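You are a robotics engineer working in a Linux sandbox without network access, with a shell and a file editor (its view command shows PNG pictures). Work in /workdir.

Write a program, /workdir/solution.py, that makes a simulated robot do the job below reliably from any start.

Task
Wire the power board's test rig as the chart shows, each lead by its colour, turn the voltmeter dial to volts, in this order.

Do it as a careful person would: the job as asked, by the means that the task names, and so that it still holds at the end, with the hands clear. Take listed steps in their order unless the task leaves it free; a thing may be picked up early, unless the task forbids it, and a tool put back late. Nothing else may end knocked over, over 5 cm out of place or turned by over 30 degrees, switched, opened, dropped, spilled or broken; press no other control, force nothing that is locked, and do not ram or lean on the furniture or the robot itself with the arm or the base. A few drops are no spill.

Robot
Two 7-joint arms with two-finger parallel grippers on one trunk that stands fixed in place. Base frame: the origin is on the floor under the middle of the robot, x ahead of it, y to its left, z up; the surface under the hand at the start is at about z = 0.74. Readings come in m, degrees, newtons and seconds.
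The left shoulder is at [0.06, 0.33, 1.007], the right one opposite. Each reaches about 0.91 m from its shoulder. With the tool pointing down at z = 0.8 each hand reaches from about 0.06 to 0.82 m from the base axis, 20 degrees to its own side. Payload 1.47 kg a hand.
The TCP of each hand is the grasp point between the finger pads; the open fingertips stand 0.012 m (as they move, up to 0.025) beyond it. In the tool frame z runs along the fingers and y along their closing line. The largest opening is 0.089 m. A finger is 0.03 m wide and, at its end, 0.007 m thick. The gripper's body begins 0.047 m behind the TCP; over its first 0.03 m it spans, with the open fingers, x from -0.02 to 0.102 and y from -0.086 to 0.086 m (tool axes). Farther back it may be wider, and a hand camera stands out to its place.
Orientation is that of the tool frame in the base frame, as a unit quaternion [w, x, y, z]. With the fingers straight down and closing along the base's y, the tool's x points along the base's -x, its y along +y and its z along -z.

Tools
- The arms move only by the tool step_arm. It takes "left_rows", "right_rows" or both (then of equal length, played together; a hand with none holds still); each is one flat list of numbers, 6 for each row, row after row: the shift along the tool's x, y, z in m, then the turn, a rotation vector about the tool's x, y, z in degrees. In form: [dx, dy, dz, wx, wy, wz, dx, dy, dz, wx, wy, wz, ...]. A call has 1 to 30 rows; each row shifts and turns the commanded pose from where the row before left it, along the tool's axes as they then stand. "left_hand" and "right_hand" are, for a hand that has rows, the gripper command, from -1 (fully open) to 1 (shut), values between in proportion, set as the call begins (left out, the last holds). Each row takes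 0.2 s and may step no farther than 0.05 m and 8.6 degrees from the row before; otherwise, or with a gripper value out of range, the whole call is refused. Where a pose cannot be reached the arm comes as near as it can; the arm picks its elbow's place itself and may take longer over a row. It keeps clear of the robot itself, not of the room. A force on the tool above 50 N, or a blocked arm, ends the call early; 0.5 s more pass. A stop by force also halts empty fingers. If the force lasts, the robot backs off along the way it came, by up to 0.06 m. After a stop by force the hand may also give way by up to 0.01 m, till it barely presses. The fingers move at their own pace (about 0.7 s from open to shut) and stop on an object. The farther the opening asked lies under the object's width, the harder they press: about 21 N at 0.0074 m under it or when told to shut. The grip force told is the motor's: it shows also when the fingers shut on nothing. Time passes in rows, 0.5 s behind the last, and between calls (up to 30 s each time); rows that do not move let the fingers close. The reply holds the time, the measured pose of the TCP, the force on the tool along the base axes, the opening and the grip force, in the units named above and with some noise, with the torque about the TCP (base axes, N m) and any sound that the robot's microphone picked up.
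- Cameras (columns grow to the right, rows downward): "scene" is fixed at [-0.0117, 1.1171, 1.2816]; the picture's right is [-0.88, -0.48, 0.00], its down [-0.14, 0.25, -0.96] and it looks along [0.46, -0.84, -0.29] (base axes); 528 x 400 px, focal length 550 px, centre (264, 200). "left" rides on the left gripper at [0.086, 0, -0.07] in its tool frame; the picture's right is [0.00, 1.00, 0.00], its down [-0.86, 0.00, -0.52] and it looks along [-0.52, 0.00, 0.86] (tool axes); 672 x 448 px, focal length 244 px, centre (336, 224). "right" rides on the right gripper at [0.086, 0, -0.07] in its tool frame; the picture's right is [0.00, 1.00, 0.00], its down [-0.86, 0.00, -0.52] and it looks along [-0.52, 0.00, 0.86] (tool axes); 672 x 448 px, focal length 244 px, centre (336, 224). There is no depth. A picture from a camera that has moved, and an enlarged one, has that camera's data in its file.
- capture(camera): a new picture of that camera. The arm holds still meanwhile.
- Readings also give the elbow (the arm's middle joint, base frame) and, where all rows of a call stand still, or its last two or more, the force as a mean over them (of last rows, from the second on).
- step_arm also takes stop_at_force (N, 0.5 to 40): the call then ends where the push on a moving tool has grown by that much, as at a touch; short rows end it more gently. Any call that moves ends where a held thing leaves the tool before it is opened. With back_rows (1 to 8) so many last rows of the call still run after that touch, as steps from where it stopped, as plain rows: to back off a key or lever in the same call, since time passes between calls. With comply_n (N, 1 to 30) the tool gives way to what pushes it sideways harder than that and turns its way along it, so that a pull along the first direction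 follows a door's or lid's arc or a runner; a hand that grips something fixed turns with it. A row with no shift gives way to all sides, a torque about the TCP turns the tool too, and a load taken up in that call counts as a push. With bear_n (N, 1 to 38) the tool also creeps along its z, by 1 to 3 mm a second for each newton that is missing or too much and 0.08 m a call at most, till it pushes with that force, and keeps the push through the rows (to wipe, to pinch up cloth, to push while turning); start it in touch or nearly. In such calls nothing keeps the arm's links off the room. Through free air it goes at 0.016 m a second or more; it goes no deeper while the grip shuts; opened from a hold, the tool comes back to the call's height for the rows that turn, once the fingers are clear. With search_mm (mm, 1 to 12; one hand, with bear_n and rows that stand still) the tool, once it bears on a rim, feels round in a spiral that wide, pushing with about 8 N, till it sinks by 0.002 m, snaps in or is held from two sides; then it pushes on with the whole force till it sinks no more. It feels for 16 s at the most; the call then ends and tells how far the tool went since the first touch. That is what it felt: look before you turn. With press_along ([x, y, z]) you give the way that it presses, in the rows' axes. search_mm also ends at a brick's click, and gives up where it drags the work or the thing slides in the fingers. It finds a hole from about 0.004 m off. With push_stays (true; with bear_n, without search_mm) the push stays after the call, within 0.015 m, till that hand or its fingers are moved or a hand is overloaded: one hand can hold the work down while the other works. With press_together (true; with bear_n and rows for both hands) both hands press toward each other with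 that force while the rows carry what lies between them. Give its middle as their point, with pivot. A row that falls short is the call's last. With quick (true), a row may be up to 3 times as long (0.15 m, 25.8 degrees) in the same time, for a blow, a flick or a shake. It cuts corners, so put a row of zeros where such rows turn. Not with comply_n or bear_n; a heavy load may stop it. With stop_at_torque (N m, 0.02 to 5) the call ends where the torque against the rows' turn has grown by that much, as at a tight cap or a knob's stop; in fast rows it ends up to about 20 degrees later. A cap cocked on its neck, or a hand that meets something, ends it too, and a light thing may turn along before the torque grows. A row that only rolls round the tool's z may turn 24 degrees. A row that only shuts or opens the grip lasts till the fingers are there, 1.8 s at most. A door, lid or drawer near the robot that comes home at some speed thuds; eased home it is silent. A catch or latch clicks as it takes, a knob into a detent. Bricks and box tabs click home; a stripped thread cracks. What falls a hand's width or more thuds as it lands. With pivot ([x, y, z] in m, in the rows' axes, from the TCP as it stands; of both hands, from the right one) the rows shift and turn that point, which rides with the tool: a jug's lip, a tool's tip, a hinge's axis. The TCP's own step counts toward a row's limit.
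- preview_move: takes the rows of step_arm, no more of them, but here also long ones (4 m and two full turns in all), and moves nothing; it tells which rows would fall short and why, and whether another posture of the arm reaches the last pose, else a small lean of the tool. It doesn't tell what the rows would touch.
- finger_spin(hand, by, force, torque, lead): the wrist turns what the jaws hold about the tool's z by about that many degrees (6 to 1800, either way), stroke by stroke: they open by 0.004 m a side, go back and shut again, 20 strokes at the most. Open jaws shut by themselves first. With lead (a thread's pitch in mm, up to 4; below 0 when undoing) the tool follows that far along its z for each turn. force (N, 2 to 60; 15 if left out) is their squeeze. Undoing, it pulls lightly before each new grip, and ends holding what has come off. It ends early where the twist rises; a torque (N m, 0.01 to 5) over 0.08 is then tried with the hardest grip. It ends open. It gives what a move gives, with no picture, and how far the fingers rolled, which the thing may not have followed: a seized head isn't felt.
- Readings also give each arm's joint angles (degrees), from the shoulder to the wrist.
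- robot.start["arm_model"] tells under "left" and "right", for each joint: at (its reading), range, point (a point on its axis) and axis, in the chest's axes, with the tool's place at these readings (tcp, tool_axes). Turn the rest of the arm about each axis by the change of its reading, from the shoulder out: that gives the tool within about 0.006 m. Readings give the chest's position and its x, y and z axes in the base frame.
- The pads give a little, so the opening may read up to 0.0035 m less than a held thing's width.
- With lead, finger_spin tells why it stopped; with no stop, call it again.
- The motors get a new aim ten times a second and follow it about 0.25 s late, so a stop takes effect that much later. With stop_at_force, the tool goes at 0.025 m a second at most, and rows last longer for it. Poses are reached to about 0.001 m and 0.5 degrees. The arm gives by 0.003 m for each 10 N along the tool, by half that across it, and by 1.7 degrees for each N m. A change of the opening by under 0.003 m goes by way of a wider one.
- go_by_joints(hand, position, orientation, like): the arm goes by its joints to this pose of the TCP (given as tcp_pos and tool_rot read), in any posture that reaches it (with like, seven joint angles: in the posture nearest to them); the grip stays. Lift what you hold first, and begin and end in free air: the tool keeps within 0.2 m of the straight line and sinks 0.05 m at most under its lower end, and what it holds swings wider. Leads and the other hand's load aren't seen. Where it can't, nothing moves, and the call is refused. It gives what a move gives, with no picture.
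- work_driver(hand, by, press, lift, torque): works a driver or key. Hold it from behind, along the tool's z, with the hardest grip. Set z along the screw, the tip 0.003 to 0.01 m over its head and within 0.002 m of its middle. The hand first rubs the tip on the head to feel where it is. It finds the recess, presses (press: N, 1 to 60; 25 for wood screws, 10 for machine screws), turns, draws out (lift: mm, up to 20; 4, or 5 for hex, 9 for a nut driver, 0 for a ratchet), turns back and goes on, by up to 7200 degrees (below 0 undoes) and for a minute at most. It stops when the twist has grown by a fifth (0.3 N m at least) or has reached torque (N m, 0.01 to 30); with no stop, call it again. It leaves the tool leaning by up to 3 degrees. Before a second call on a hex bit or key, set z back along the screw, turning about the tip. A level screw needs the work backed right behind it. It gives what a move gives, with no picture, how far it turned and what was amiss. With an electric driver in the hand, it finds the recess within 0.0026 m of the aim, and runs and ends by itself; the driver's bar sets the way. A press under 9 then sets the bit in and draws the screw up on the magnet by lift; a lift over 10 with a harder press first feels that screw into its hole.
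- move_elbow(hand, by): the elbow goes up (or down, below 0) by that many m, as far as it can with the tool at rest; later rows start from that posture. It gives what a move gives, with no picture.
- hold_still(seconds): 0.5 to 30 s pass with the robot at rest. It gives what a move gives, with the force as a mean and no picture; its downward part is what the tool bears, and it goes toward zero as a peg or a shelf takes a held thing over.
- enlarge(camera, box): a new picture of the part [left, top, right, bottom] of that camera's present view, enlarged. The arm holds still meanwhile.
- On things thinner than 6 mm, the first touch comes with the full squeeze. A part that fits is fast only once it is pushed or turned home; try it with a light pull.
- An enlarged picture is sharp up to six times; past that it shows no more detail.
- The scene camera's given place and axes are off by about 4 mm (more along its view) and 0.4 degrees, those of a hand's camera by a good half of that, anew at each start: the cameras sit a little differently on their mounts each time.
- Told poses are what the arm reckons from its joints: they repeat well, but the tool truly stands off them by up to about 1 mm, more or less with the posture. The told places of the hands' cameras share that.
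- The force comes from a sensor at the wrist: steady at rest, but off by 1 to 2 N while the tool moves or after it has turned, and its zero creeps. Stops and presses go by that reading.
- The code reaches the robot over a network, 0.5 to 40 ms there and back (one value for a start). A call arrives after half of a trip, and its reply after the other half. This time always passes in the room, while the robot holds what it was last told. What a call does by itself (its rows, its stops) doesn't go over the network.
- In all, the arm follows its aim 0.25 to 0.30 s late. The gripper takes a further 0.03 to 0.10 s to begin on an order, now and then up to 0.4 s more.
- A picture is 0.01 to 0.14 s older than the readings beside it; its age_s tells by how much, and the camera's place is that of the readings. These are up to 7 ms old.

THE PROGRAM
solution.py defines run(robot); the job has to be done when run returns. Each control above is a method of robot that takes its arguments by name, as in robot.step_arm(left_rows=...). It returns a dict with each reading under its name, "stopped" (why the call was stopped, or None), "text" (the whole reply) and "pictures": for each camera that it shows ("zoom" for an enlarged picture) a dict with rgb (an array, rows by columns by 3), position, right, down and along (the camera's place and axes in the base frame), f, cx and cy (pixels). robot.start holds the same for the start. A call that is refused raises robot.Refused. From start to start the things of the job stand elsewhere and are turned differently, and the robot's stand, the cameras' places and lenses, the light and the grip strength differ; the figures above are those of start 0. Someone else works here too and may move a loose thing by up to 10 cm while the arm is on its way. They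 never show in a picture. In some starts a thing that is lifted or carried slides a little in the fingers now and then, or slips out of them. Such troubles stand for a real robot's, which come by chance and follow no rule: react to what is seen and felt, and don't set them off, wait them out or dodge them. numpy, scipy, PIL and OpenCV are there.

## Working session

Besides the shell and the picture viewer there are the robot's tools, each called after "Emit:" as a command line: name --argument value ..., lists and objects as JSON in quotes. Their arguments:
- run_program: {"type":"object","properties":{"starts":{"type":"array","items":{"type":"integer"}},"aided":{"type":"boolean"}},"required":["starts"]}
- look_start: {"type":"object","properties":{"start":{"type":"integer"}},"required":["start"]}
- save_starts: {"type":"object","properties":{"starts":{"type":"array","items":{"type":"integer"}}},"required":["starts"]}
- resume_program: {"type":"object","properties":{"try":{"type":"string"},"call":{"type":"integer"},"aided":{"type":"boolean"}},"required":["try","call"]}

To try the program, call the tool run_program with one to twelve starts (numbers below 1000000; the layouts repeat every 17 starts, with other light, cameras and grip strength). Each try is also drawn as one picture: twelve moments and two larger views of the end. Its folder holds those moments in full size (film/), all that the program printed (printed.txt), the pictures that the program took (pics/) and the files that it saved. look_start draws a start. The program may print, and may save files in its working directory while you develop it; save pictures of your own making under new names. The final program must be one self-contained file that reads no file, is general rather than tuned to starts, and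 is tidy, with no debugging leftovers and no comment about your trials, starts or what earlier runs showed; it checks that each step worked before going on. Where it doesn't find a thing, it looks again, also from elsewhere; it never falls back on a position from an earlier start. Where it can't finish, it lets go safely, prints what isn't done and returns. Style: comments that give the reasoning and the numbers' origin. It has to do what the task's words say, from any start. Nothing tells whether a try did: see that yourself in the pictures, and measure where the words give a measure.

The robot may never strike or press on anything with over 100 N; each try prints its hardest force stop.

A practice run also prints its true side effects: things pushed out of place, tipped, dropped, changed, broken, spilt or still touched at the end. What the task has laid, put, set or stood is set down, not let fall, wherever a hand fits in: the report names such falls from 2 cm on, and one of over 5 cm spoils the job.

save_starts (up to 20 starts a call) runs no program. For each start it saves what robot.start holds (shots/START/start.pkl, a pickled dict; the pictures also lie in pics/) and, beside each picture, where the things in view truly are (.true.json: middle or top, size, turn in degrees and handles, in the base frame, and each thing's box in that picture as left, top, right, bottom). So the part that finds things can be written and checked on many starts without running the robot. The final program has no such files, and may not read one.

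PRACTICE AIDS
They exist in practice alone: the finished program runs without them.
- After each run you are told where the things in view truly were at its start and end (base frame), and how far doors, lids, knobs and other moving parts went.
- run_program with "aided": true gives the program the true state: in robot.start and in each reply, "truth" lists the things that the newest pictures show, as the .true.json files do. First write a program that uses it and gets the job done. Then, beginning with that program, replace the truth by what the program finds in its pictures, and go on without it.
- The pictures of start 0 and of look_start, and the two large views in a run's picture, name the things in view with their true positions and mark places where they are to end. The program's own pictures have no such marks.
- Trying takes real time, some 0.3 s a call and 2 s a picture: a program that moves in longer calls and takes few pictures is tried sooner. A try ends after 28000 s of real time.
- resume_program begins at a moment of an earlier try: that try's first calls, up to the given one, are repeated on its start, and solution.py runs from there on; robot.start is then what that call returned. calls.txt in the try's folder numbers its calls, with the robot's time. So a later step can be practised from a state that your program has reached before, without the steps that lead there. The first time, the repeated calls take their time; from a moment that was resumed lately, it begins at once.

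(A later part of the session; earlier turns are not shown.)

```bash
cd /workdir && ls && ls src old dev && wc -l src/*.py && cat dev/build.sh
```

```text
dev
old
pics
runs
shots
solution.py
src
start0
dev:
base.py
build.sh
cal7.pkl
close.py
exp1.py
fit.py
geo.py
lay.py
lib.py
mont.py
ok.py
one.py
resume.py
seq.py
short.sed
sub.py
sum.py
t1.py
t10.py
t11.py
t12.py
t13.py
t14.py
t15.py
t16.py
t17.py
t18.py
t19.py
t2.py
t20.py
t21.py
t22.py
t23.py
t24.py
t3.py
t4.py
t5.py
t6.py
t7.py
t8.py
t9.py

old:
src_012
src_016
src_018
src_019

src:
00_head.py
05_debug.py
10_geometry.py
20_calibrate.py
30_rig.py
40_read.py
45_dial.py
50_leads.py
55_grips.py
60_plan.py
70_body.py
80_job.py
   12 src/00_head.py
   21 src/05_debug.py
  113 src/10_geometry.py
   51 src/20_calibrate.py
   82 src/30_rig.py
  122 src/40_read.py
   62 src/45_dial.py
  291 src/50_leads.py
  146 src/55_grips.py
  260 src/60_plan.py
  159 src/70_body.py
  429 src/80_job.py
 1748 total
#!/bin/bash
cd /workdir
if [ "$1" = final ]; then cat src/*.py | grep -v '#DBG' > solution.py; else cat src/*.py > solution.py; fi
python -c "compile(open('solution.py').read(),'s','exec')" && wc -l solution.py
```

```bash
cd /workdir && cat src/00_head.py src/05_debug.py src/70_body.py
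```

```text
"""Wire the power board's test rig as its chart shows, then turn the voltmeter's dial to VOLTS.

1. The hand cameras find how they sit on their mounts, measure the row of sockets and read the boxes' print.
2. The chart is read: each coloured bar names its two sockets in the words of that print.
3. Plug after plug, from a new look each time: trace the leads, choose the plug that leaves the others most
   free, look at it closely, grip it and push it in till it snaps. A plug that is covered or out of reach
   is first freed by shifting a lead. When all show in their sockets, each is pressed home once more.
4. The dial is turned by its bar and looked at again, and a last look checks the wiring.

Lengths are in m, angles in degrees and forces in N. The sizes of the things and of the gripper were
measured in the cameras' pictures, the sockets' forces with the wrist's sensor. No place is assumed.
"""
import pickle as _pk, re as _re  #DBG
_LOG, _N = [], [0, 0]  #DBG
def note(*a):  #DBG
    if not _LOG: _LOG.append(open("log.txt", "w"))  #DBG
    print(*a, file=_LOG[0], flush=True)  #DBG
def _plain(v):  #DBG
    if isinstance(v, View): return {"VIEW": (v.rgb, v.position, v.axes, v.lens)}  #DBG
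    if isinstance(v, Lead): return {"LEAD": (v.colour, v.chain, v.homes, v.found, v.shows)}  #DBG
    if isinstance(v, dict): return {k: _plain(x) for k, x in v.items()}  #DBG
    if isinstance(v, (list, tuple)): return type(v)(_plain(x) for x in v)  #DBG
    return v  #DBG
def keep(name, **things):  #DBG
    _N[0] += 1; note("keep", f"k{_N[0]:03d}_{name}")  #DBG
    _pk.dump(_plain(things), open(f"k{_N[0]:03d}_{name}.pkl", "wb"))  #DBG
def trace(body, control, arguments, reply):  #DBG
    extra = [l for l in reply["text"].split("\n") if not l.startswith(("time", "left_", "right_", "chest", "stops so", "left joints", "right joints"))]  #DBG
    extra = _re.sub(r"the force on the tool |\(the readings are from after the stop\)|\((left|right) hand\)", "", " ".join(extra))[:170]  #DBG
    for h in HANDS:  #DBG
        if h + "_rows" in arguments or arguments.get("hand") == h:  #DBG
            p, R = body.pose(h)  #DBG
            note(f"  {reply['time']:.1f} {h[0]} {np.round((p - [0, 0, 0.74]) * 1000, 1)} yaw {yaw_of(-R[:, 0]):.0f} F{reply[h + '_contact_force']} o{reply[h + '_opening'] * 1000:.1f} j{np.round(reply[h + '_joint angles']).astype(int)[[0, 1, 2, 4, 6]]}", extra)  #DBG


# ---------------------------------------------------------------- the robot

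WIDEST = 0.0887
POSTURE = [50, -18, -20, 105, -5, 90, -150]    # elbow up, the wrist wound so that it can turn outward


def other(hand):
    return HANDS[1 - HANDS.index(hand)]


def rotation_of(quaternion):
    return Rotation.from_quat(np.roll(quaternion, -1)).as_matrix()


def rows_between(start, goal, step, degrees):
    """step_arm rows for a straight, evenly turning move between two (position, axes)."""
    spin = Rotation.from_matrix(start[1].T @ goal[1]).as_rotvec()
    shift = start[1].T @ (goal[0] - start[0])
    count = int(max(1, np.ceil(np.linalg.norm(shift) / step), np.ceil(np.degrees(np.linalg.norm(spin)) / degrees)))
    return [[*Rotation.from_rotvec(-spin * i / count).apply(shift / count), *np.degrees(spin / count)]
            for i in range(count)]


def rows_through(poses, step, degrees):
    return [row for start, goal in zip(poses, poses[1:]) for row in rows_between(start, goal, step, degrees)]


class Body:
    """Arms and hand cameras in a working frame: first the base's, later the rig's.

    Every move is reckoned from the measured pose, so what a stop or a sag leaves behind doesn't add up."""

    def __init__(self, robot):
        self.robot, self.readings, self.heard = robot, dict(robot.start), ""
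        self.origin, self.axes = np.zeros(3), np.eye(3)
        self.finger_views = {hand: [self.in_tool(hand, robot.start["pictures"][hand])] for hand in HANDS}
        self.mounts = {}

    def call(self, control, **arguments):
        """Returns whether the call ran through without being stopped."""
        reply = getattr(self.robot, control)(**arguments)
        self.readings.update(reply)
        self.heard += reply["text"]
        trace(self, control, arguments, reply)  #DBG
        return not reply["stopped"]

    def pose(self, hand):
        return ((np.array(self.readings[hand + "_tcp_pos"]) - self.origin) @ self.axes,
                self.axes.T @ rotation_of(self.readings[hand + "_tool_rot"]))

    def opening(self, hand):
        return self.readings[hand + "_opening"]

    def force(self, hand):
        return np.array(self.readings[hand + "_contact_force"]) @ self.axes

    def from_base(self, point):
        return (np.array(point) - self.origin) @ self.axes

    def shoulder(self, hand):
        return self.from_base([0.06, SIDE[hand] * 0.33, 1.007])

    def yaw(self, hand):
        """The hand's yaw, in the lap that the last joint shows: at -178 degrees the hand faces along its arm."""
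        position, axes = self.pose(hand)
        rough = yaw_of(position - self.shoulder(hand)) + SIDE[hand] * (self.readings[hand + "_joint angles"][6] + 178)
        return rough + wrap(yaw_of(-axes[:, 0]) - rough)

    def follow(self, routes, step=0.04, still=0, **options):
        """Through the poses of {hand: [(position, axes), ...]}; returns whether nothing stopped it."""
        rows = {hand: rows_through([self.pose(hand), *route], step, 8.0) for hand, route in routes.items()}
        count = max(map(len, rows.values())) + still
        rows = {hand + "_rows": each + [[0.0] * 6] * (count - len(each)) for hand, each in rows.items()}
        parts = ({key: np.ravel(each[i:i + 30]).tolist() for key, each in rows.items()} for i in range(0, count, 30))
        return all(self.call("step_arm", **part, **options) for part in parts)

    def move(self, hand, position=None, axes=None, opening=None, **options):
        """A straight move; what is left out stays as it is."""
        now = self.pose(hand)
        if opening is not None:
            options[hand + "_hand"] = float(1 - 2 * opening / WIDEST)
        goal = now[0] if position is None else np.array(position, float), now[1] if axes is None else axes
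        return self.follow({hand: [goal]}, **options)

    def set_fingers(self, hand, opening):
        self.call("step_arm", **{hand + "_rows": [0.0] * 6, hand + "_hand": float(1 - 2 * opening / WIDEST)})

    def shift(self, hand, by, **options):
        return self.move(hand, self.pose(hand)[0] + by, **options)

    def settle(self, hand, position, axes, **options):
        """Move, then take out what the arm falls short by; returns whether it got within 2 mm."""
        for _ in range(3):
            if not self.move(hand, position, axes, still=2, **options):
                return False
            if np.linalg.norm(self.pose(hand)[0] - position) < 0.0008:
                break
        return np.linalg.norm(self.pose(hand)[0] - position) < 0.002

    def move_both(self, goals, **yaws):
        """Both hands at once through free air, to {hand: (position, axes)}.

        Each wrist winds to the yaw given for its hand, else to 0, also where that is the long way round."""
        routes = {}
        for hand, (position, axes) in goals.items():
            start, swing = self.pose(hand)[0], yaws.get(hand, 0.0) - self.yaw(hand)
            routes[hand] = [(position + to_go * (start - position), turn(Z, -to_go * swing) @ axes)
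                            for to_go in np.linspace(1, 0, 2 + int(abs(swing) / 90))[1:]]
        return self.follow(routes, still=1)

    def go_by_joints(self, hand, position, axes):
        quaternion = np.roll(Rotation.from_matrix(self.axes @ axes).as_quat(), 1)
        try:
            return self.call("go_by_joints", hand=hand, position=(self.origin + self.axes @ position).tolist(),
                             orientation=quaternion.tolist(), like=POSTURE)
        except self.robot.Refused:
            return self.move(hand, position, axes)

    def unwind(self, hand, position, axes):
        """With the upper arm upright, the first and third joints creep against each other toward their ends."""
        crept = abs(self.readings[hand + "_joint angles"][2] - POSTURE[2]) > 20
        if crept or np.linalg.norm(self.pose(hand)[0] - position) > 0.01:
            self.go_by_joints(hand, position, axes)

    def in_reach(self, hand, poses):
        rows = rows_through([self.pose(hand), *poses], np.inf, np.inf)
        text = self.robot.preview_move(**{hand + "_rows": np.ravel(rows).tolist()})["text"]
        if "fall short" in text: note("preview", text[:400])  #DBG
        return "fall short" not in text

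    def in_tool(self, hand, picture):
        return View.of(picture).within(np.array(self.readings[hand + "_tcp_pos"]),
                                       rotation_of(self.readings[hand + "_tool_rot"]))

    def calibrate(self):
        self.mounts = {hand: Mount(views) for hand, views in self.finger_views.items()}
        return all(mount.sure for mount in self.mounts.values())

    def glance(self, hand):
        """The whole picture as told, taken with the fingers wide open; it also serves to find the mount."""
        picture = self.robot.capture(camera=hand)["pictures"][hand]
        self.finger_views[hand].append(self.in_tool(hand, picture))
        return View.of(picture).within(self.origin, self.axes)

    def enlarge(self, hand, points):
        """A picture as told that these points just fit in, as far as the camera's field allows."""
        position, axes = self.pose(hand)
        camera = self.mounts[hand].camera()
        pixels, size = camera.project((np.array(points) - position) @ axes), np.array(camera.rgb.shape[::-1])
        low, high = np.clip(pixels.min(0), 0, size), np.clip(pixels.max(0), 0, size)
        span = size * np.clip(((high - low) / size).max(), 1 / 6, 1)     # the picture's shape; sharp to six times
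        corner = np.clip((low + high - span) / 2, 0, size - span)
        box = np.round(np.r_[corner, corner + span]).astype(int).tolist()
        return View.of(self.robot.enlarge(camera=hand, box=box)["pictures"]["zoom"]).within(self.origin, self.axes)

    def look(self, hand, points):
        return self.enlarge(hand, points).remounted(self.mounts[hand].error)
```

```bash
cd /workdir && cat src/80_job.py
```

```text
# ---------------------------------------------------------------- the job

def apart(a, b):
    """Between stops (x, y, yaw) of a way; a degree counts as 1 mm."""
    return np.linalg.norm((a - b) * [1, 1, 0.001], axis=-1)


class Job:
    def __init__(self, robot):
        self.body = Body(robot)
        self.sockets = self.level = self.table = self.legend = None     # the rig, once it is found
        self.wiring, self.wired = {}, {}     # for each colour the sockets that the chart names, and those seen filled
        self.entered = {}                    # the sockets that a plug was pushed into, and whether it snapped
        self.failures = []                   # (colour, place, weight) of grips that came to nothing
        self.chance = np.random.default_rng(0)

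    @staticmethod
    def pair(x, y, z, lean=0.0):
        """A pose for each hand, mirrored about y = 0."""
        return {hand: (np.array([x, SIDE[hand] * y, z]), tool_axes(0, lean)) for hand in HANDS}

    def find_rig(self):
        """Finds the sockets, makes their row the working frame and reads the words on the boxes."""
        body = self.body
        for x, y, z, lean in ((0.33, 0.16, 1.05, 30), (0.30, 0.26, 1.0, 35), (0.38, 0.14, 1.1, 20)):
            for hand, pose in self.pair(x, y, z, lean).items():
                body.go_by_joints(hand, *pose)
            body.call("step_arm", left_rows=[0.0] * 12, right_rows=[0.0] * 12, left_hand=-1, right_hand=-1)
            shots = [(hand, body.glance(hand)) for hand in HANDS]
            body.calibrate()
            row = find_socket_row([view.remounted(body.mounts[hand].error) for hand, view in shots])
            if len(row) >= 8:
                break
        else:
            raise Trouble("the rig's sockets weren't found")
        body.origin, body.axes = row_frame(row)
        shots, sharp = [(hand, view.within(body.origin, body.axes)) for hand, view in shots], []
        level, half = np.median(row[:, 2]), np.ptp(row[:, 1]) / 2
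        for number, y in enumerate((0.13, half - 0.055, 0.21, half)):
            body.move_both(self.pair(-0.12, y, level + 0.148, 30))
            for hand in HANDS:
                shots.append((hand, body.glance(hand)))
                face = corners([0], SIDE[hand] * y + np.array([-0.16, 0.16]), [level - 0.06, level + 0.065])
                sharp.append((hand, body.enlarge(hand, face)))
            if number and body.calibrate():
                sockets = measure_sockets(shots + sharp, body.mounts, level)
                note("rig", len(row), len(sockets), np.round(row[:, 1], 3))  #DBG
                if len(sockets) >= (len(row) if number < 3 else 2 * len(COLOURS)):
                    break
        else:
            raise Trouble("the sockets couldn't be measured")
        origin, axes = row_frame(sockets)
        body.origin, body.axes = body.origin + body.axes @ origin, body.axes @ axes
        self.sockets = (sockets - origin) @ axes
        self.level = self.sockets[:, 2].mean()
        self.table = self.level - SOCKET_HEIGHT
        self.legend = Legend([view.remounted(body.mounts[hand].error).within(origin, axes) for hand, view in sharp],
                             self.sockets)
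        keep("rig", origin=body.origin, axes=body.axes, sockets=self.sockets, errors={h: m.error for h, m in body.mounts.items()}, sharp=[view.remounted(body.mounts[hand].error).within(origin, axes) for hand, view in sharp])  #DBG

    def read_wiring(self):
        """{colour: its two sockets}, as the chart has it."""
        ends = {}
        chart = corners([CHART_X], [-0.32, 0.32], self.level + np.array([0.05, 0.42]))
        for x, y, rise in ((-0.15, 0.13, 0.39), (-0.2, 0.22, 0.42), (-0.11, 0.16, 0.33)):
            self.body.move_both(self.pair(x, y, self.level + rise, 55))
            for hand in HANDS:
                view = self.body.look(hand, chart)
                keep("chart", view=view)  #DBG
                ends.update(read_chart(view, self.legend))
                if len(set(ends.values())) == 2 * len(COLOURS):
                    return {colour: (ends[colour, 0], ends[colour, 1]) for colour in COLOURS}
        raise Trouble("the chart couldn't be read")

    def survey(self, number=0):
        """Both hands look down on the table; a higher number looks from elsewhere."""
        y, x = ((0.21, -0.19), (0.3, -0.17), (0.14, -0.22))[number % 3]
        poses, views = self.pair(x, y, self.table + 0.39), []
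        self.body.move_both(poses)
        for hand in HANDS:
            self.body.unwind(hand, *poses[hand])
        for hand in HANDS:
            half = corners([-0.39, 0.02], SIDE[hand] * np.array([-0.09, y + 0.28]), [self.table])
            views.append(self.body.look(hand, half))
        table = TableMap(views, self.table)
        self.wired = {colour: [s for s in sockets if s in self.entered and table.shows_plug(colour, self.sockets[s])]
                      for colour, sockets in self.wiring.items()}
        bench = self.bench(table)
        keep("survey", views=views, table=self.table, leads=bench.leads, wired=self.wired, failures=self.failures)  #DBG
        note("SURVEY", self.wired, [(l.colour, l.found) for l in bench.leads if not all(l.found)], len(bench.leads))  #DBG
        return bench

    def bench(self, table):
        leads = [find_lead(table, colour, self.wired[colour], self.sockets) for colour in COLOURS]
        shoulders = {hand: self.body.shoulder(hand)[:2] for hand in HANDS}
        return Bench(table, [lead for lead in leads if lead], self.sockets, self.wiring, shoulders, self.failures)

    def go_alone(self, hand, position, axes, yaw=0.0):
        """One hand goes to its work while the other goes aside."""
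        aside = self.body.from_base([0.33, -SIDE[hand] * 0.45, 1.1]), tool_axes()
        self.body.move_both({hand: (position, axes), other(hand): aside}, **{hand: yaw})

    def nearer_hand(self, point):
        return "left" if (self.body.origin + self.body.axes @ point)[1] > 0 else "right"

    def blame(self, grip, why, weight=0.6):
        """Remember a place where a grip came to nothing, so that the next plan tries something else."""
        note("  FAIL", why)  #DBG
        self.failures.append((grip.lead.colour, grip.place, weight))

    def look_closely(self, bench, grip):
        """The same grip as seen from right above it, where the hand then stays; or None."""
        hand, pose = grip.hand, hand_pose(grip.place, self.table + 0.11, grip.yaw, grip.lean)
        self.go_alone(hand, pose[0] + 0.07 * Z, pose[1], grip.yaw)
        if not self.body.settle(hand, *pose, opening=0.024):
            return self.blame(grip, "no way to the look")
        square = corners((-0.04, 0.04), (-0.055, 0.055), [0]) @ turn(Z, grip.yaw).T
        view = self.body.look(hand, square + [*grip.place, self.table])
        bench.table.add(view, grip.place)
        bench, grips = self.bench(bench.table), []
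        keep("close", view=view, place=grip.place, leads=bench.leads)  #DBG
        for lead in bench.leads:
            for turned in (lead, lead.flipped()) if lead.colour == grip.lead.colour else ():
                nodes = PLUG_NODES if grip.thickness > 0.01 else CABLE_NODES
                nodes = [n for n in nodes if np.linalg.norm(at_nodes(turned.chain, n) - grip.place) < 0.018]
                if grip.thickness < 0.01 or turned.found[0] and turned.homes[0] is None:
                    grips += bench.grips(turned, nodes, [(hand, grip.laps)], grip.lean)
        grips = [each for each in grips if abs(each.yaw - grip.yaw) < 45 and each.risk < SAFE + 0.2]
        return min(grips, key=lambda each: each.risk) if grips else self.blame(grip, "not there or not free")

    def lower_to_table(self, hand, grip, place, yaw):
        """Down till the fingertips touch; returns the pinch's height then, or None if they are caught early."""
        # With a lean the fingertips' rear edge is the lower one.
        expected = self.table + 0.006 + FINGER_HALF_WIDTH * np.sin(np.radians(grip.lean))
        near, axes = hand_pose(place, expected + 0.006, yaw, grip.lean)
        if not self.body.settle(hand, near, axes, step=0.005, stop_at_force=4):
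            return None
        self.body.shift(hand, -0.011 * Z, step=0.001, stop_at_force=2.5)
        position, axes = self.body.pose(hand)
        height = (position + PINCH * axes[:, 2])[2]
        note("  touch", round((height - expected) * 1000, 1))  #DBG
        return height if height < expected + 0.0028 else None       # a cable under a finger is 4 mm

    def take(self, grip):
        """Grip the lead; returns the pinch's height as it lay, or None with the hand empty."""
        body, hand = self.body, grip.hand
        body.move(hand, *hand_pose(grip.place, self.table + 0.06, grip.yaw, grip.lean), opening=grip.opening, step=0.02)
        height = self.lower_to_table(hand, grip, grip.place, grip.yaw)
        if height is None:
            return self.blame(grip, "landed on something")
        body.shift(hand, 0.0005 * Z)
        body.set_fingers(hand, 0.0)
        if not self.holds(grip):
            body.set_fingers(hand, grip.opening)
            return self.blame(grip, "empty or too much", 0.3)
        return height

    def holds(self, grip):
        """The pads give, so a 4 mm cable reads 3 mm and a plug 12; a second cable adds 3 or more."""
        return -0.0022 < self.body.opening(grip.hand) - grip.thickness < 0.0015

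    def carry(self, grip, way, height):
        """Lift and go this way, but no farther than the lead follows freely; returns whether it got there."""
        for _ in range(3):
            start = self.stand(grip.hand)
            route = [hand_pose(stop[:2], height, stop[2], grip.lean) for stop in (start, *way)]
            # A hooked lead doubles the pull, and 10 N draw a plug. The sensor may be 2 N off in motion.
            if self.body.follow({grip.hand: route}, step=0.02, stop_at_force=3.5):
                return self.holds(grip)
            if not self.holds(grip) or apart(self.stand(grip.hand), start) < 0.01:
                break
            way = way[apart(way, self.stand(grip.hand)).argmin():]
        return False

    def pinch(self, hand):
        position, axes = self.body.pose(hand)
        return position + PINCH * axes[:, 2]

    def stand(self, hand):
        """The hand's (x, y, yaw), as ways give it."""
        return np.r_[self.pinch(hand)[:2], self.body.yaw(hand)]

    def retreat(self, grip, way, height, count):
        """Back by so many stops of the way that the hand has come."""
        way = np.vstack([[*grip.place, grip.yaw], way])
        back = way[:max(apart(way, self.stand(grip.hand)).argmin(), 1)][::-1]
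        if self.body.opening(grip.hand) > 0.001:
            self.carry(grip, back[:count], height)

    def set_down(self, grip):
        if self.body.opening(grip.hand) > 0.001:
            stand = self.stand(grip.hand)
            self.lower_to_table(grip.hand, grip, stand[:2], stand[2])
        self.body.set_fingers(grip.hand, grip.thickness + 0.009)

    def rise(self, hand):
        """Up, and back from the bulb, to where no loop of cable reaches.

        A cable that leans on a finger rides up with it and locks there once it is taut. So at a pull the
        hand gives way, toward the sockets if the sensor is in doubt; the steeper cable then slips off."""
        body, low = self.body, self.body.pose(hand)[0][2]
        if low > self.table + 0.27:
            return
        for x, z in ((-0.03, low + 0.016), (-0.045, low + 0.056), (-0.06, self.table + 0.3)):
            for _ in range(6):
                position = body.pose(hand)[0]
                if body.move(hand, [min(position[0], x), position[1], z], step=0.01, stop_at_force=3):
                    break
                note("  PULL", np.round(body.force(hand), 1))  #DBG
                position = body.pose(hand)[0] + 0.025 * unit(body.force(hand) * [1, 1, 0] + X)
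                position[0] = min(position[0], farthest(body.yaw(hand), 0.0))
                body.move(hand, position, step=0.01, stop_at_force=5)
            if 0.016 < body.opening(hand) < 0.028:      # just over the leads, so that no plug sticks between them
                body.set_fingers(hand, 0.032)

    def push_home(self, grip, socket, height):
        """From before the socket till the plug snaps in; returns whether it is fast."""
        body, hand = self.body, grip.hand

        def pose(gap):
            return hand_pose(grip.before(self.sockets[socket], gap), height, 0.0, LEAN)

        if not body.settle(hand, *pose(0.007), step=0.005, stop_at_force=6) or not self.holds(grip):
            return False
        body.heard = ""
        # The 15 mm pin slides in with up to 6 N, so more is the rim; its last 5 mm take 10 N.
        if body.move(hand, *pose(-0.008), step=0.002, stop_at_force=9):
            body.move(hand, *pose(-0.026), step=0.001, stop_at_force=18)
        for width in (5, 8):
            if "snap" not in body.heard and self.holds(grip):
                body.move(hand, still=1, bear_n=14, search_mm=width, press_along=(body.pose(hand)[1].T @ X).tolist())
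        note("  depth", np.round((pose(-0.015)[0] - body.pose(hand)[0]) * 1000, 1), "snap" in body.heard)  #DBG
        return "snap" in body.heard

    def plug_in(self, bench, grip, socket):
        grip = self.look_closely(bench, grip)
        if grip is None:
            return False
        way = grip.way_to_socket(self.sockets[socket])
        ends = [(grip.place, 0.006, grip.yaw), (way[4, :2], CARRY_LIFT, way[4, 2]),
                (grip.before(self.sockets[socket], -0.02), SOCKET_HEIGHT, 0.0)]
        if not self.body.in_reach(grip.hand, [hand_pose(p, self.table + z, yaw, LEAN) for p, z, yaw in ends]):
            return self.blame(grip, "out of reach")
        height = self.take(grip)
        if height is None:
            return False
        if grip.pinned:     # a cable over the pin would be lifted and carried along
            self.carry(grip, grip.way_to(grip.place - 0.035 * heading(grip.yaw), grip.yaw, 1), height + 0.003)
        level = height + SOCKET_HEIGHT - 0.006      # the plug's axis lay 6 mm over the table, wherever the hand was
        fast = self.carry(grip, way, height + CARRY_LIFT) and self.push_home(grip, socket, level)
        position = self.pinch(grip.hand)
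        if position[0] > grip.before(self.sockets[socket], 0.0)[0]:
            self.entered[socket] = fast
        if fast:
            self.body.set_fingers(grip.hand, 0.02)
            return True
        self.blame(grip, "not plugged in", 0.3)
        if position[0] > way[-1, 0] and self.body.opening(grip.hand) > 0.001:
            self.body.shift(grip.hand, (way[-1, 0] - position[0]) * X, step=0.003, stop_at_force=25)
        self.retreat(grip, way, height + CARRY_LIFT, len(way))      # to where it lay, which was free
        self.set_down(grip)
        return False

    def press_home(self, socket):
        """Grip a wired plug again and push it to its stop; returns whether it is there.

        Only friction holds the plugs, so moving one lead may have eased another's plug out a little."""
        body, y = self.body, self.sockets[socket, 1]
        hand = self.nearer_hand(self.sockets[socket])
        place = np.array([PIN - PLUG_NODES[0] * LINK - 0.001, y])
        above = hand_pose(place - [0.03, 0], self.level + 0.06, 0.0, LEAN)
        if body.pose(hand)[0][2] > self.table + 0.2:
            self.rise(other(hand))
            self.go_alone(hand, above[0] + 0.1 * Z, above[1])
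        for _ in range(3):
            body.move(hand, *above, opening=0.022, step=0.02, stop_at_force=5)
            body.move(hand, *hand_pose(place - [0.007, 0], self.level + 0.014, 0.0, LEAN), step=0.01, stop_at_force=5)
            travel = None
            if body.settle(hand, *hand_pose(place, self.level + 0.001, 0.0, LEAN), step=0.004, stop_at_force=5):
                body.set_fingers(hand, 0.0)
                if body.opening(hand) > 0.009:
                    body.shift(hand, 0.016 * X, step=0.001, stop_at_force=16)
                    travel = self.pinch(hand)[0] - place[0]
                else:
                    del self.entered[socket]    # what showed there lies on the table
                body.set_fingers(hand, 0.02)
            note("  pressed", socket, travel and round(travel * 1000, 1))  #DBG
            body.move(hand, *above, step=0.01, stop_at_force=8)
            if travel is not None and travel < 0.004:    # on a longer way the fingers may meet the box first
                return True
            if socket not in self.entered:
                break
        return False

    def shift_lead(self, bench, planned, way):
        grip = self.look_closely(bench, planned)
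        if grip is None:
            return False
        way = grip.way_to(way[-1, :2] + grip.place - planned.place, way[-1, 2] + grip.yaw - planned.yaw, 5)
        stops = np.r_[grip.place, grip.yaw], way[2], way[-1]
        if not self.body.in_reach(grip.hand, [hand_pose(stop[:2], self.table + 0.006, stop[2], 0.0) for stop in stops]):
            return self.blame(grip, "out of reach", 0.3)
        height = self.take(grip)
        if height is None:
            return False
        arrived = self.carry(grip, way, height + SHIFT_LIFT)
        if not arrived:
            self.retreat(grip, way, height + SHIFT_LIFT, 1)      # a taut cable would spring from the fingers
        self.set_down(grip)
        return arrived or self.blame(grip, "shift cut short", 0.2)

    def next_step(self, bench):
        """Wire the best plug that is free or well worth freeing; returns whether the step worked."""
        choices, shifts = bench.next_plugs(), []
        for grip, socket in choices:
            note("WIRE", grip.lead.colour, socket, grip.hand, np.round(grip.place, 3), round(grip.yaw), round(grip.risk, 2))  #DBG
            if grip.risk < SAFE:
                keep("wire", lead=grip.lead, socket=socket)  #DBG
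                return self.plug_in(bench, grip, socket)
            shifts = sorted(shifts + bench.shifts(grip.lead, socket, self.chance), key=lambda shift: shift[0])
            if shifts and shifts[0][0] < -0.2:
                break
        if not shifts:
            return self.blame(choices[0][0], "nothing frees it")
        _, g, w = shifts[0]; note("SHIFT", g.lead.colour, g.node, g.hand, np.round(g.place * 1000), round(g.yaw), np.round(w[-1] * [1000, 1000, 1]), round(_, 2))  #DBG
        keep("shift", lead=g.lead, node=g.node, place=g.place, yaw=g.yaw, way=w, foreseen=g.foreseen)  #DBG
        return self.shift_lead(bench, *shifts[0][1:])

    def wire(self):
        """Plug after plug, each chosen from a new look at the table, till the look shows all of them in."""
        self.wiring, idle, unpressed = self.read_wiring(), 0, None
        for _ in range(60):     # ten plugs, each with several tries and helping moves
            bench = self.survey(idle)
            if self.unwired():
                unpressed, worked = None, any(None in lead.homes for lead in bench.leads) and self.next_step(bench)
            elif unpressed is None or unpressed and idle < 3:
                sockets = unpressed or sorted(itertools.chain(*self.wired.values()))
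                unpressed = [socket for socket in sockets if not self.press_home(socket)]
                worked = not unpressed
            elif all(self.entered[socket] for socket in unpressed):     # out of the fingers' reach, but it snapped
                return
            else:
                raise Trouble("a plug can't be pressed home")
            for hand in HANDS:
                self.rise(hand)
            idle = 0 if worked else idle + 1
            fade = 0.5 if worked else 0.9      # a step that worked has changed how things lie
            self.failures = [(colour, place, weight * fade) for colour, place, weight in self.failures]
        raise Trouble("not wired: " + self.unwired())

    def look_at_dial(self, hand, guess):
        for aside, back in ((0.05, 0.01), (0.08, 0.04)):
            views = []
            for side in (1, -1):
                self.body.move(hand, guess + [-back, side * aside, 0.135], tool_axes(), still=1)
                views.append(self.body.look(hand, guess + corners([-0.05, 0.05], [-0.09, 0.09], [-0.01])))
            keep("dial", views=views, guess=guess)  #DBG
            dial = measure_dial(views, guess)
            if dial is not None:
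                return dial
        raise Trouble("the dial wasn't made out")

    def turn_dial(self):
        """Turn the dial by its bar till the pointer stands at VOLTS, as a look afterwards shows."""
        body, meter = self.body, self.legend.title_likeness(Word.typeset("METER")).argmax()
        guess = self.sockets[self.legend.box == meter].mean(0) + [0.04, 0, 0.078]
        hand = self.nearer_hand(guess)
        self.go_alone(hand, guess + [-0.05, 0, 0.2], tool_axes())
        for tries_left in range(4, -1, -1):
            centre, pointer, volts = self.look_at_dial(hand, guess)
            note("DIAL", np.round(centre, 4), round(pointer, 1), round(volts, 1))  #DBG
            if abs(wrap(volts - pointer)) < 7:
                return
            if not tries_left:
                raise Trouble("the dial doesn't stay at VOLTS")
            # The bar is the same from both ends: take it from the one that leaves the wrist room.
            yaw = wrap(2 * pointer) / 2
            yaws = np.linspace(yaw, yaw + wrap(volts - pointer), 7)
            # Tipped back by 10 degrees, about the rig's y, the hand clears the display behind the dial.
            turns = [turn(Y, -10) @ tool_axes(each) for each in yaws]
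            route = [(centre - 0.003 * Z - 0.017 * axes[:, 2], axes) for axes in turns]
            (position, axes), back = route[0], -0.03 * route[0][1][:, 2]
            body.move(hand, position + 3 * back, axes, opening=0.026)
            over = body.settle(hand, position + back, axes, step=0.02)
            if over and body.move(hand, position, step=0.005, stop_at_force=5):
                body.set_fingers(hand, 0.007)       # 5 mm under the bar's width: a light grip
                if body.opening(hand) > 0.009:
                    body.follow({hand: route[1:]}, still=1, stop_at_force=15)
                body.set_fingers(hand, 0.018)
            body.shift(hand, 3 * back, step=0.01, stop_at_force=10)

    def check_wiring(self):
        """The last look; it also leaves both hands well clear of the rig."""
        for number in range(3):
            self.survey(number)
            if not self.unwired():
                return
        raise Trouble("not in any more: " + self.unwired())

    def unwired(self):
        return ", ".join(colour for colour in COLOURS if len(self.wired[colour]) < 2)

    def let_go(self):
        """A hand that is still down sets down what it may hold, opens and rises."""
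        for hand in HANDS:
            if self.table is not None and self.body.pose(hand)[0][2] < self.table + 0.2:
                if 0.001 < self.body.opening(hand) < 0.014:
                    self.body.shift(hand, (self.table - self.pinch(hand)[2]) * Z, step=0.002, stop_at_force=3)
                self.body.set_fingers(hand, 0.02)
                self.rise(hand)


def run(robot):
    if robot.start["time"] > 5: r = dict(robot.step_arm(left_rows=[0] * 30, right_rows=[0] * 30, left_hand=-1, right_hand=-1)); r["pictures"] = {h: robot.capture(camera=h)["pictures"][h] for h in HANDS}; robot.start = r  #DBG
    job = Job(robot)
    steps = [("finding the rig", job.find_rig), ("wiring the leads", job.wire),
             ("turning the dial to volts", job.turn_dial), ("checking the wiring", job.check_wiring)]
    for number, (_, step) in enumerate(steps):
        try:
            step()
        except Exception as trouble:     # whatever it is, the hands have to let go
            import traceback; traceback.print_exc()  #DBG
            with contextlib.suppress(robot.Refused):
                job.let_go()
            print(f"Not done: {', '.join(name for name, _ in steps[number:])} ({trouble}).")
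            return
    print("All five leads are wired as the chart shows, and the dial is at VOLTS.")
```

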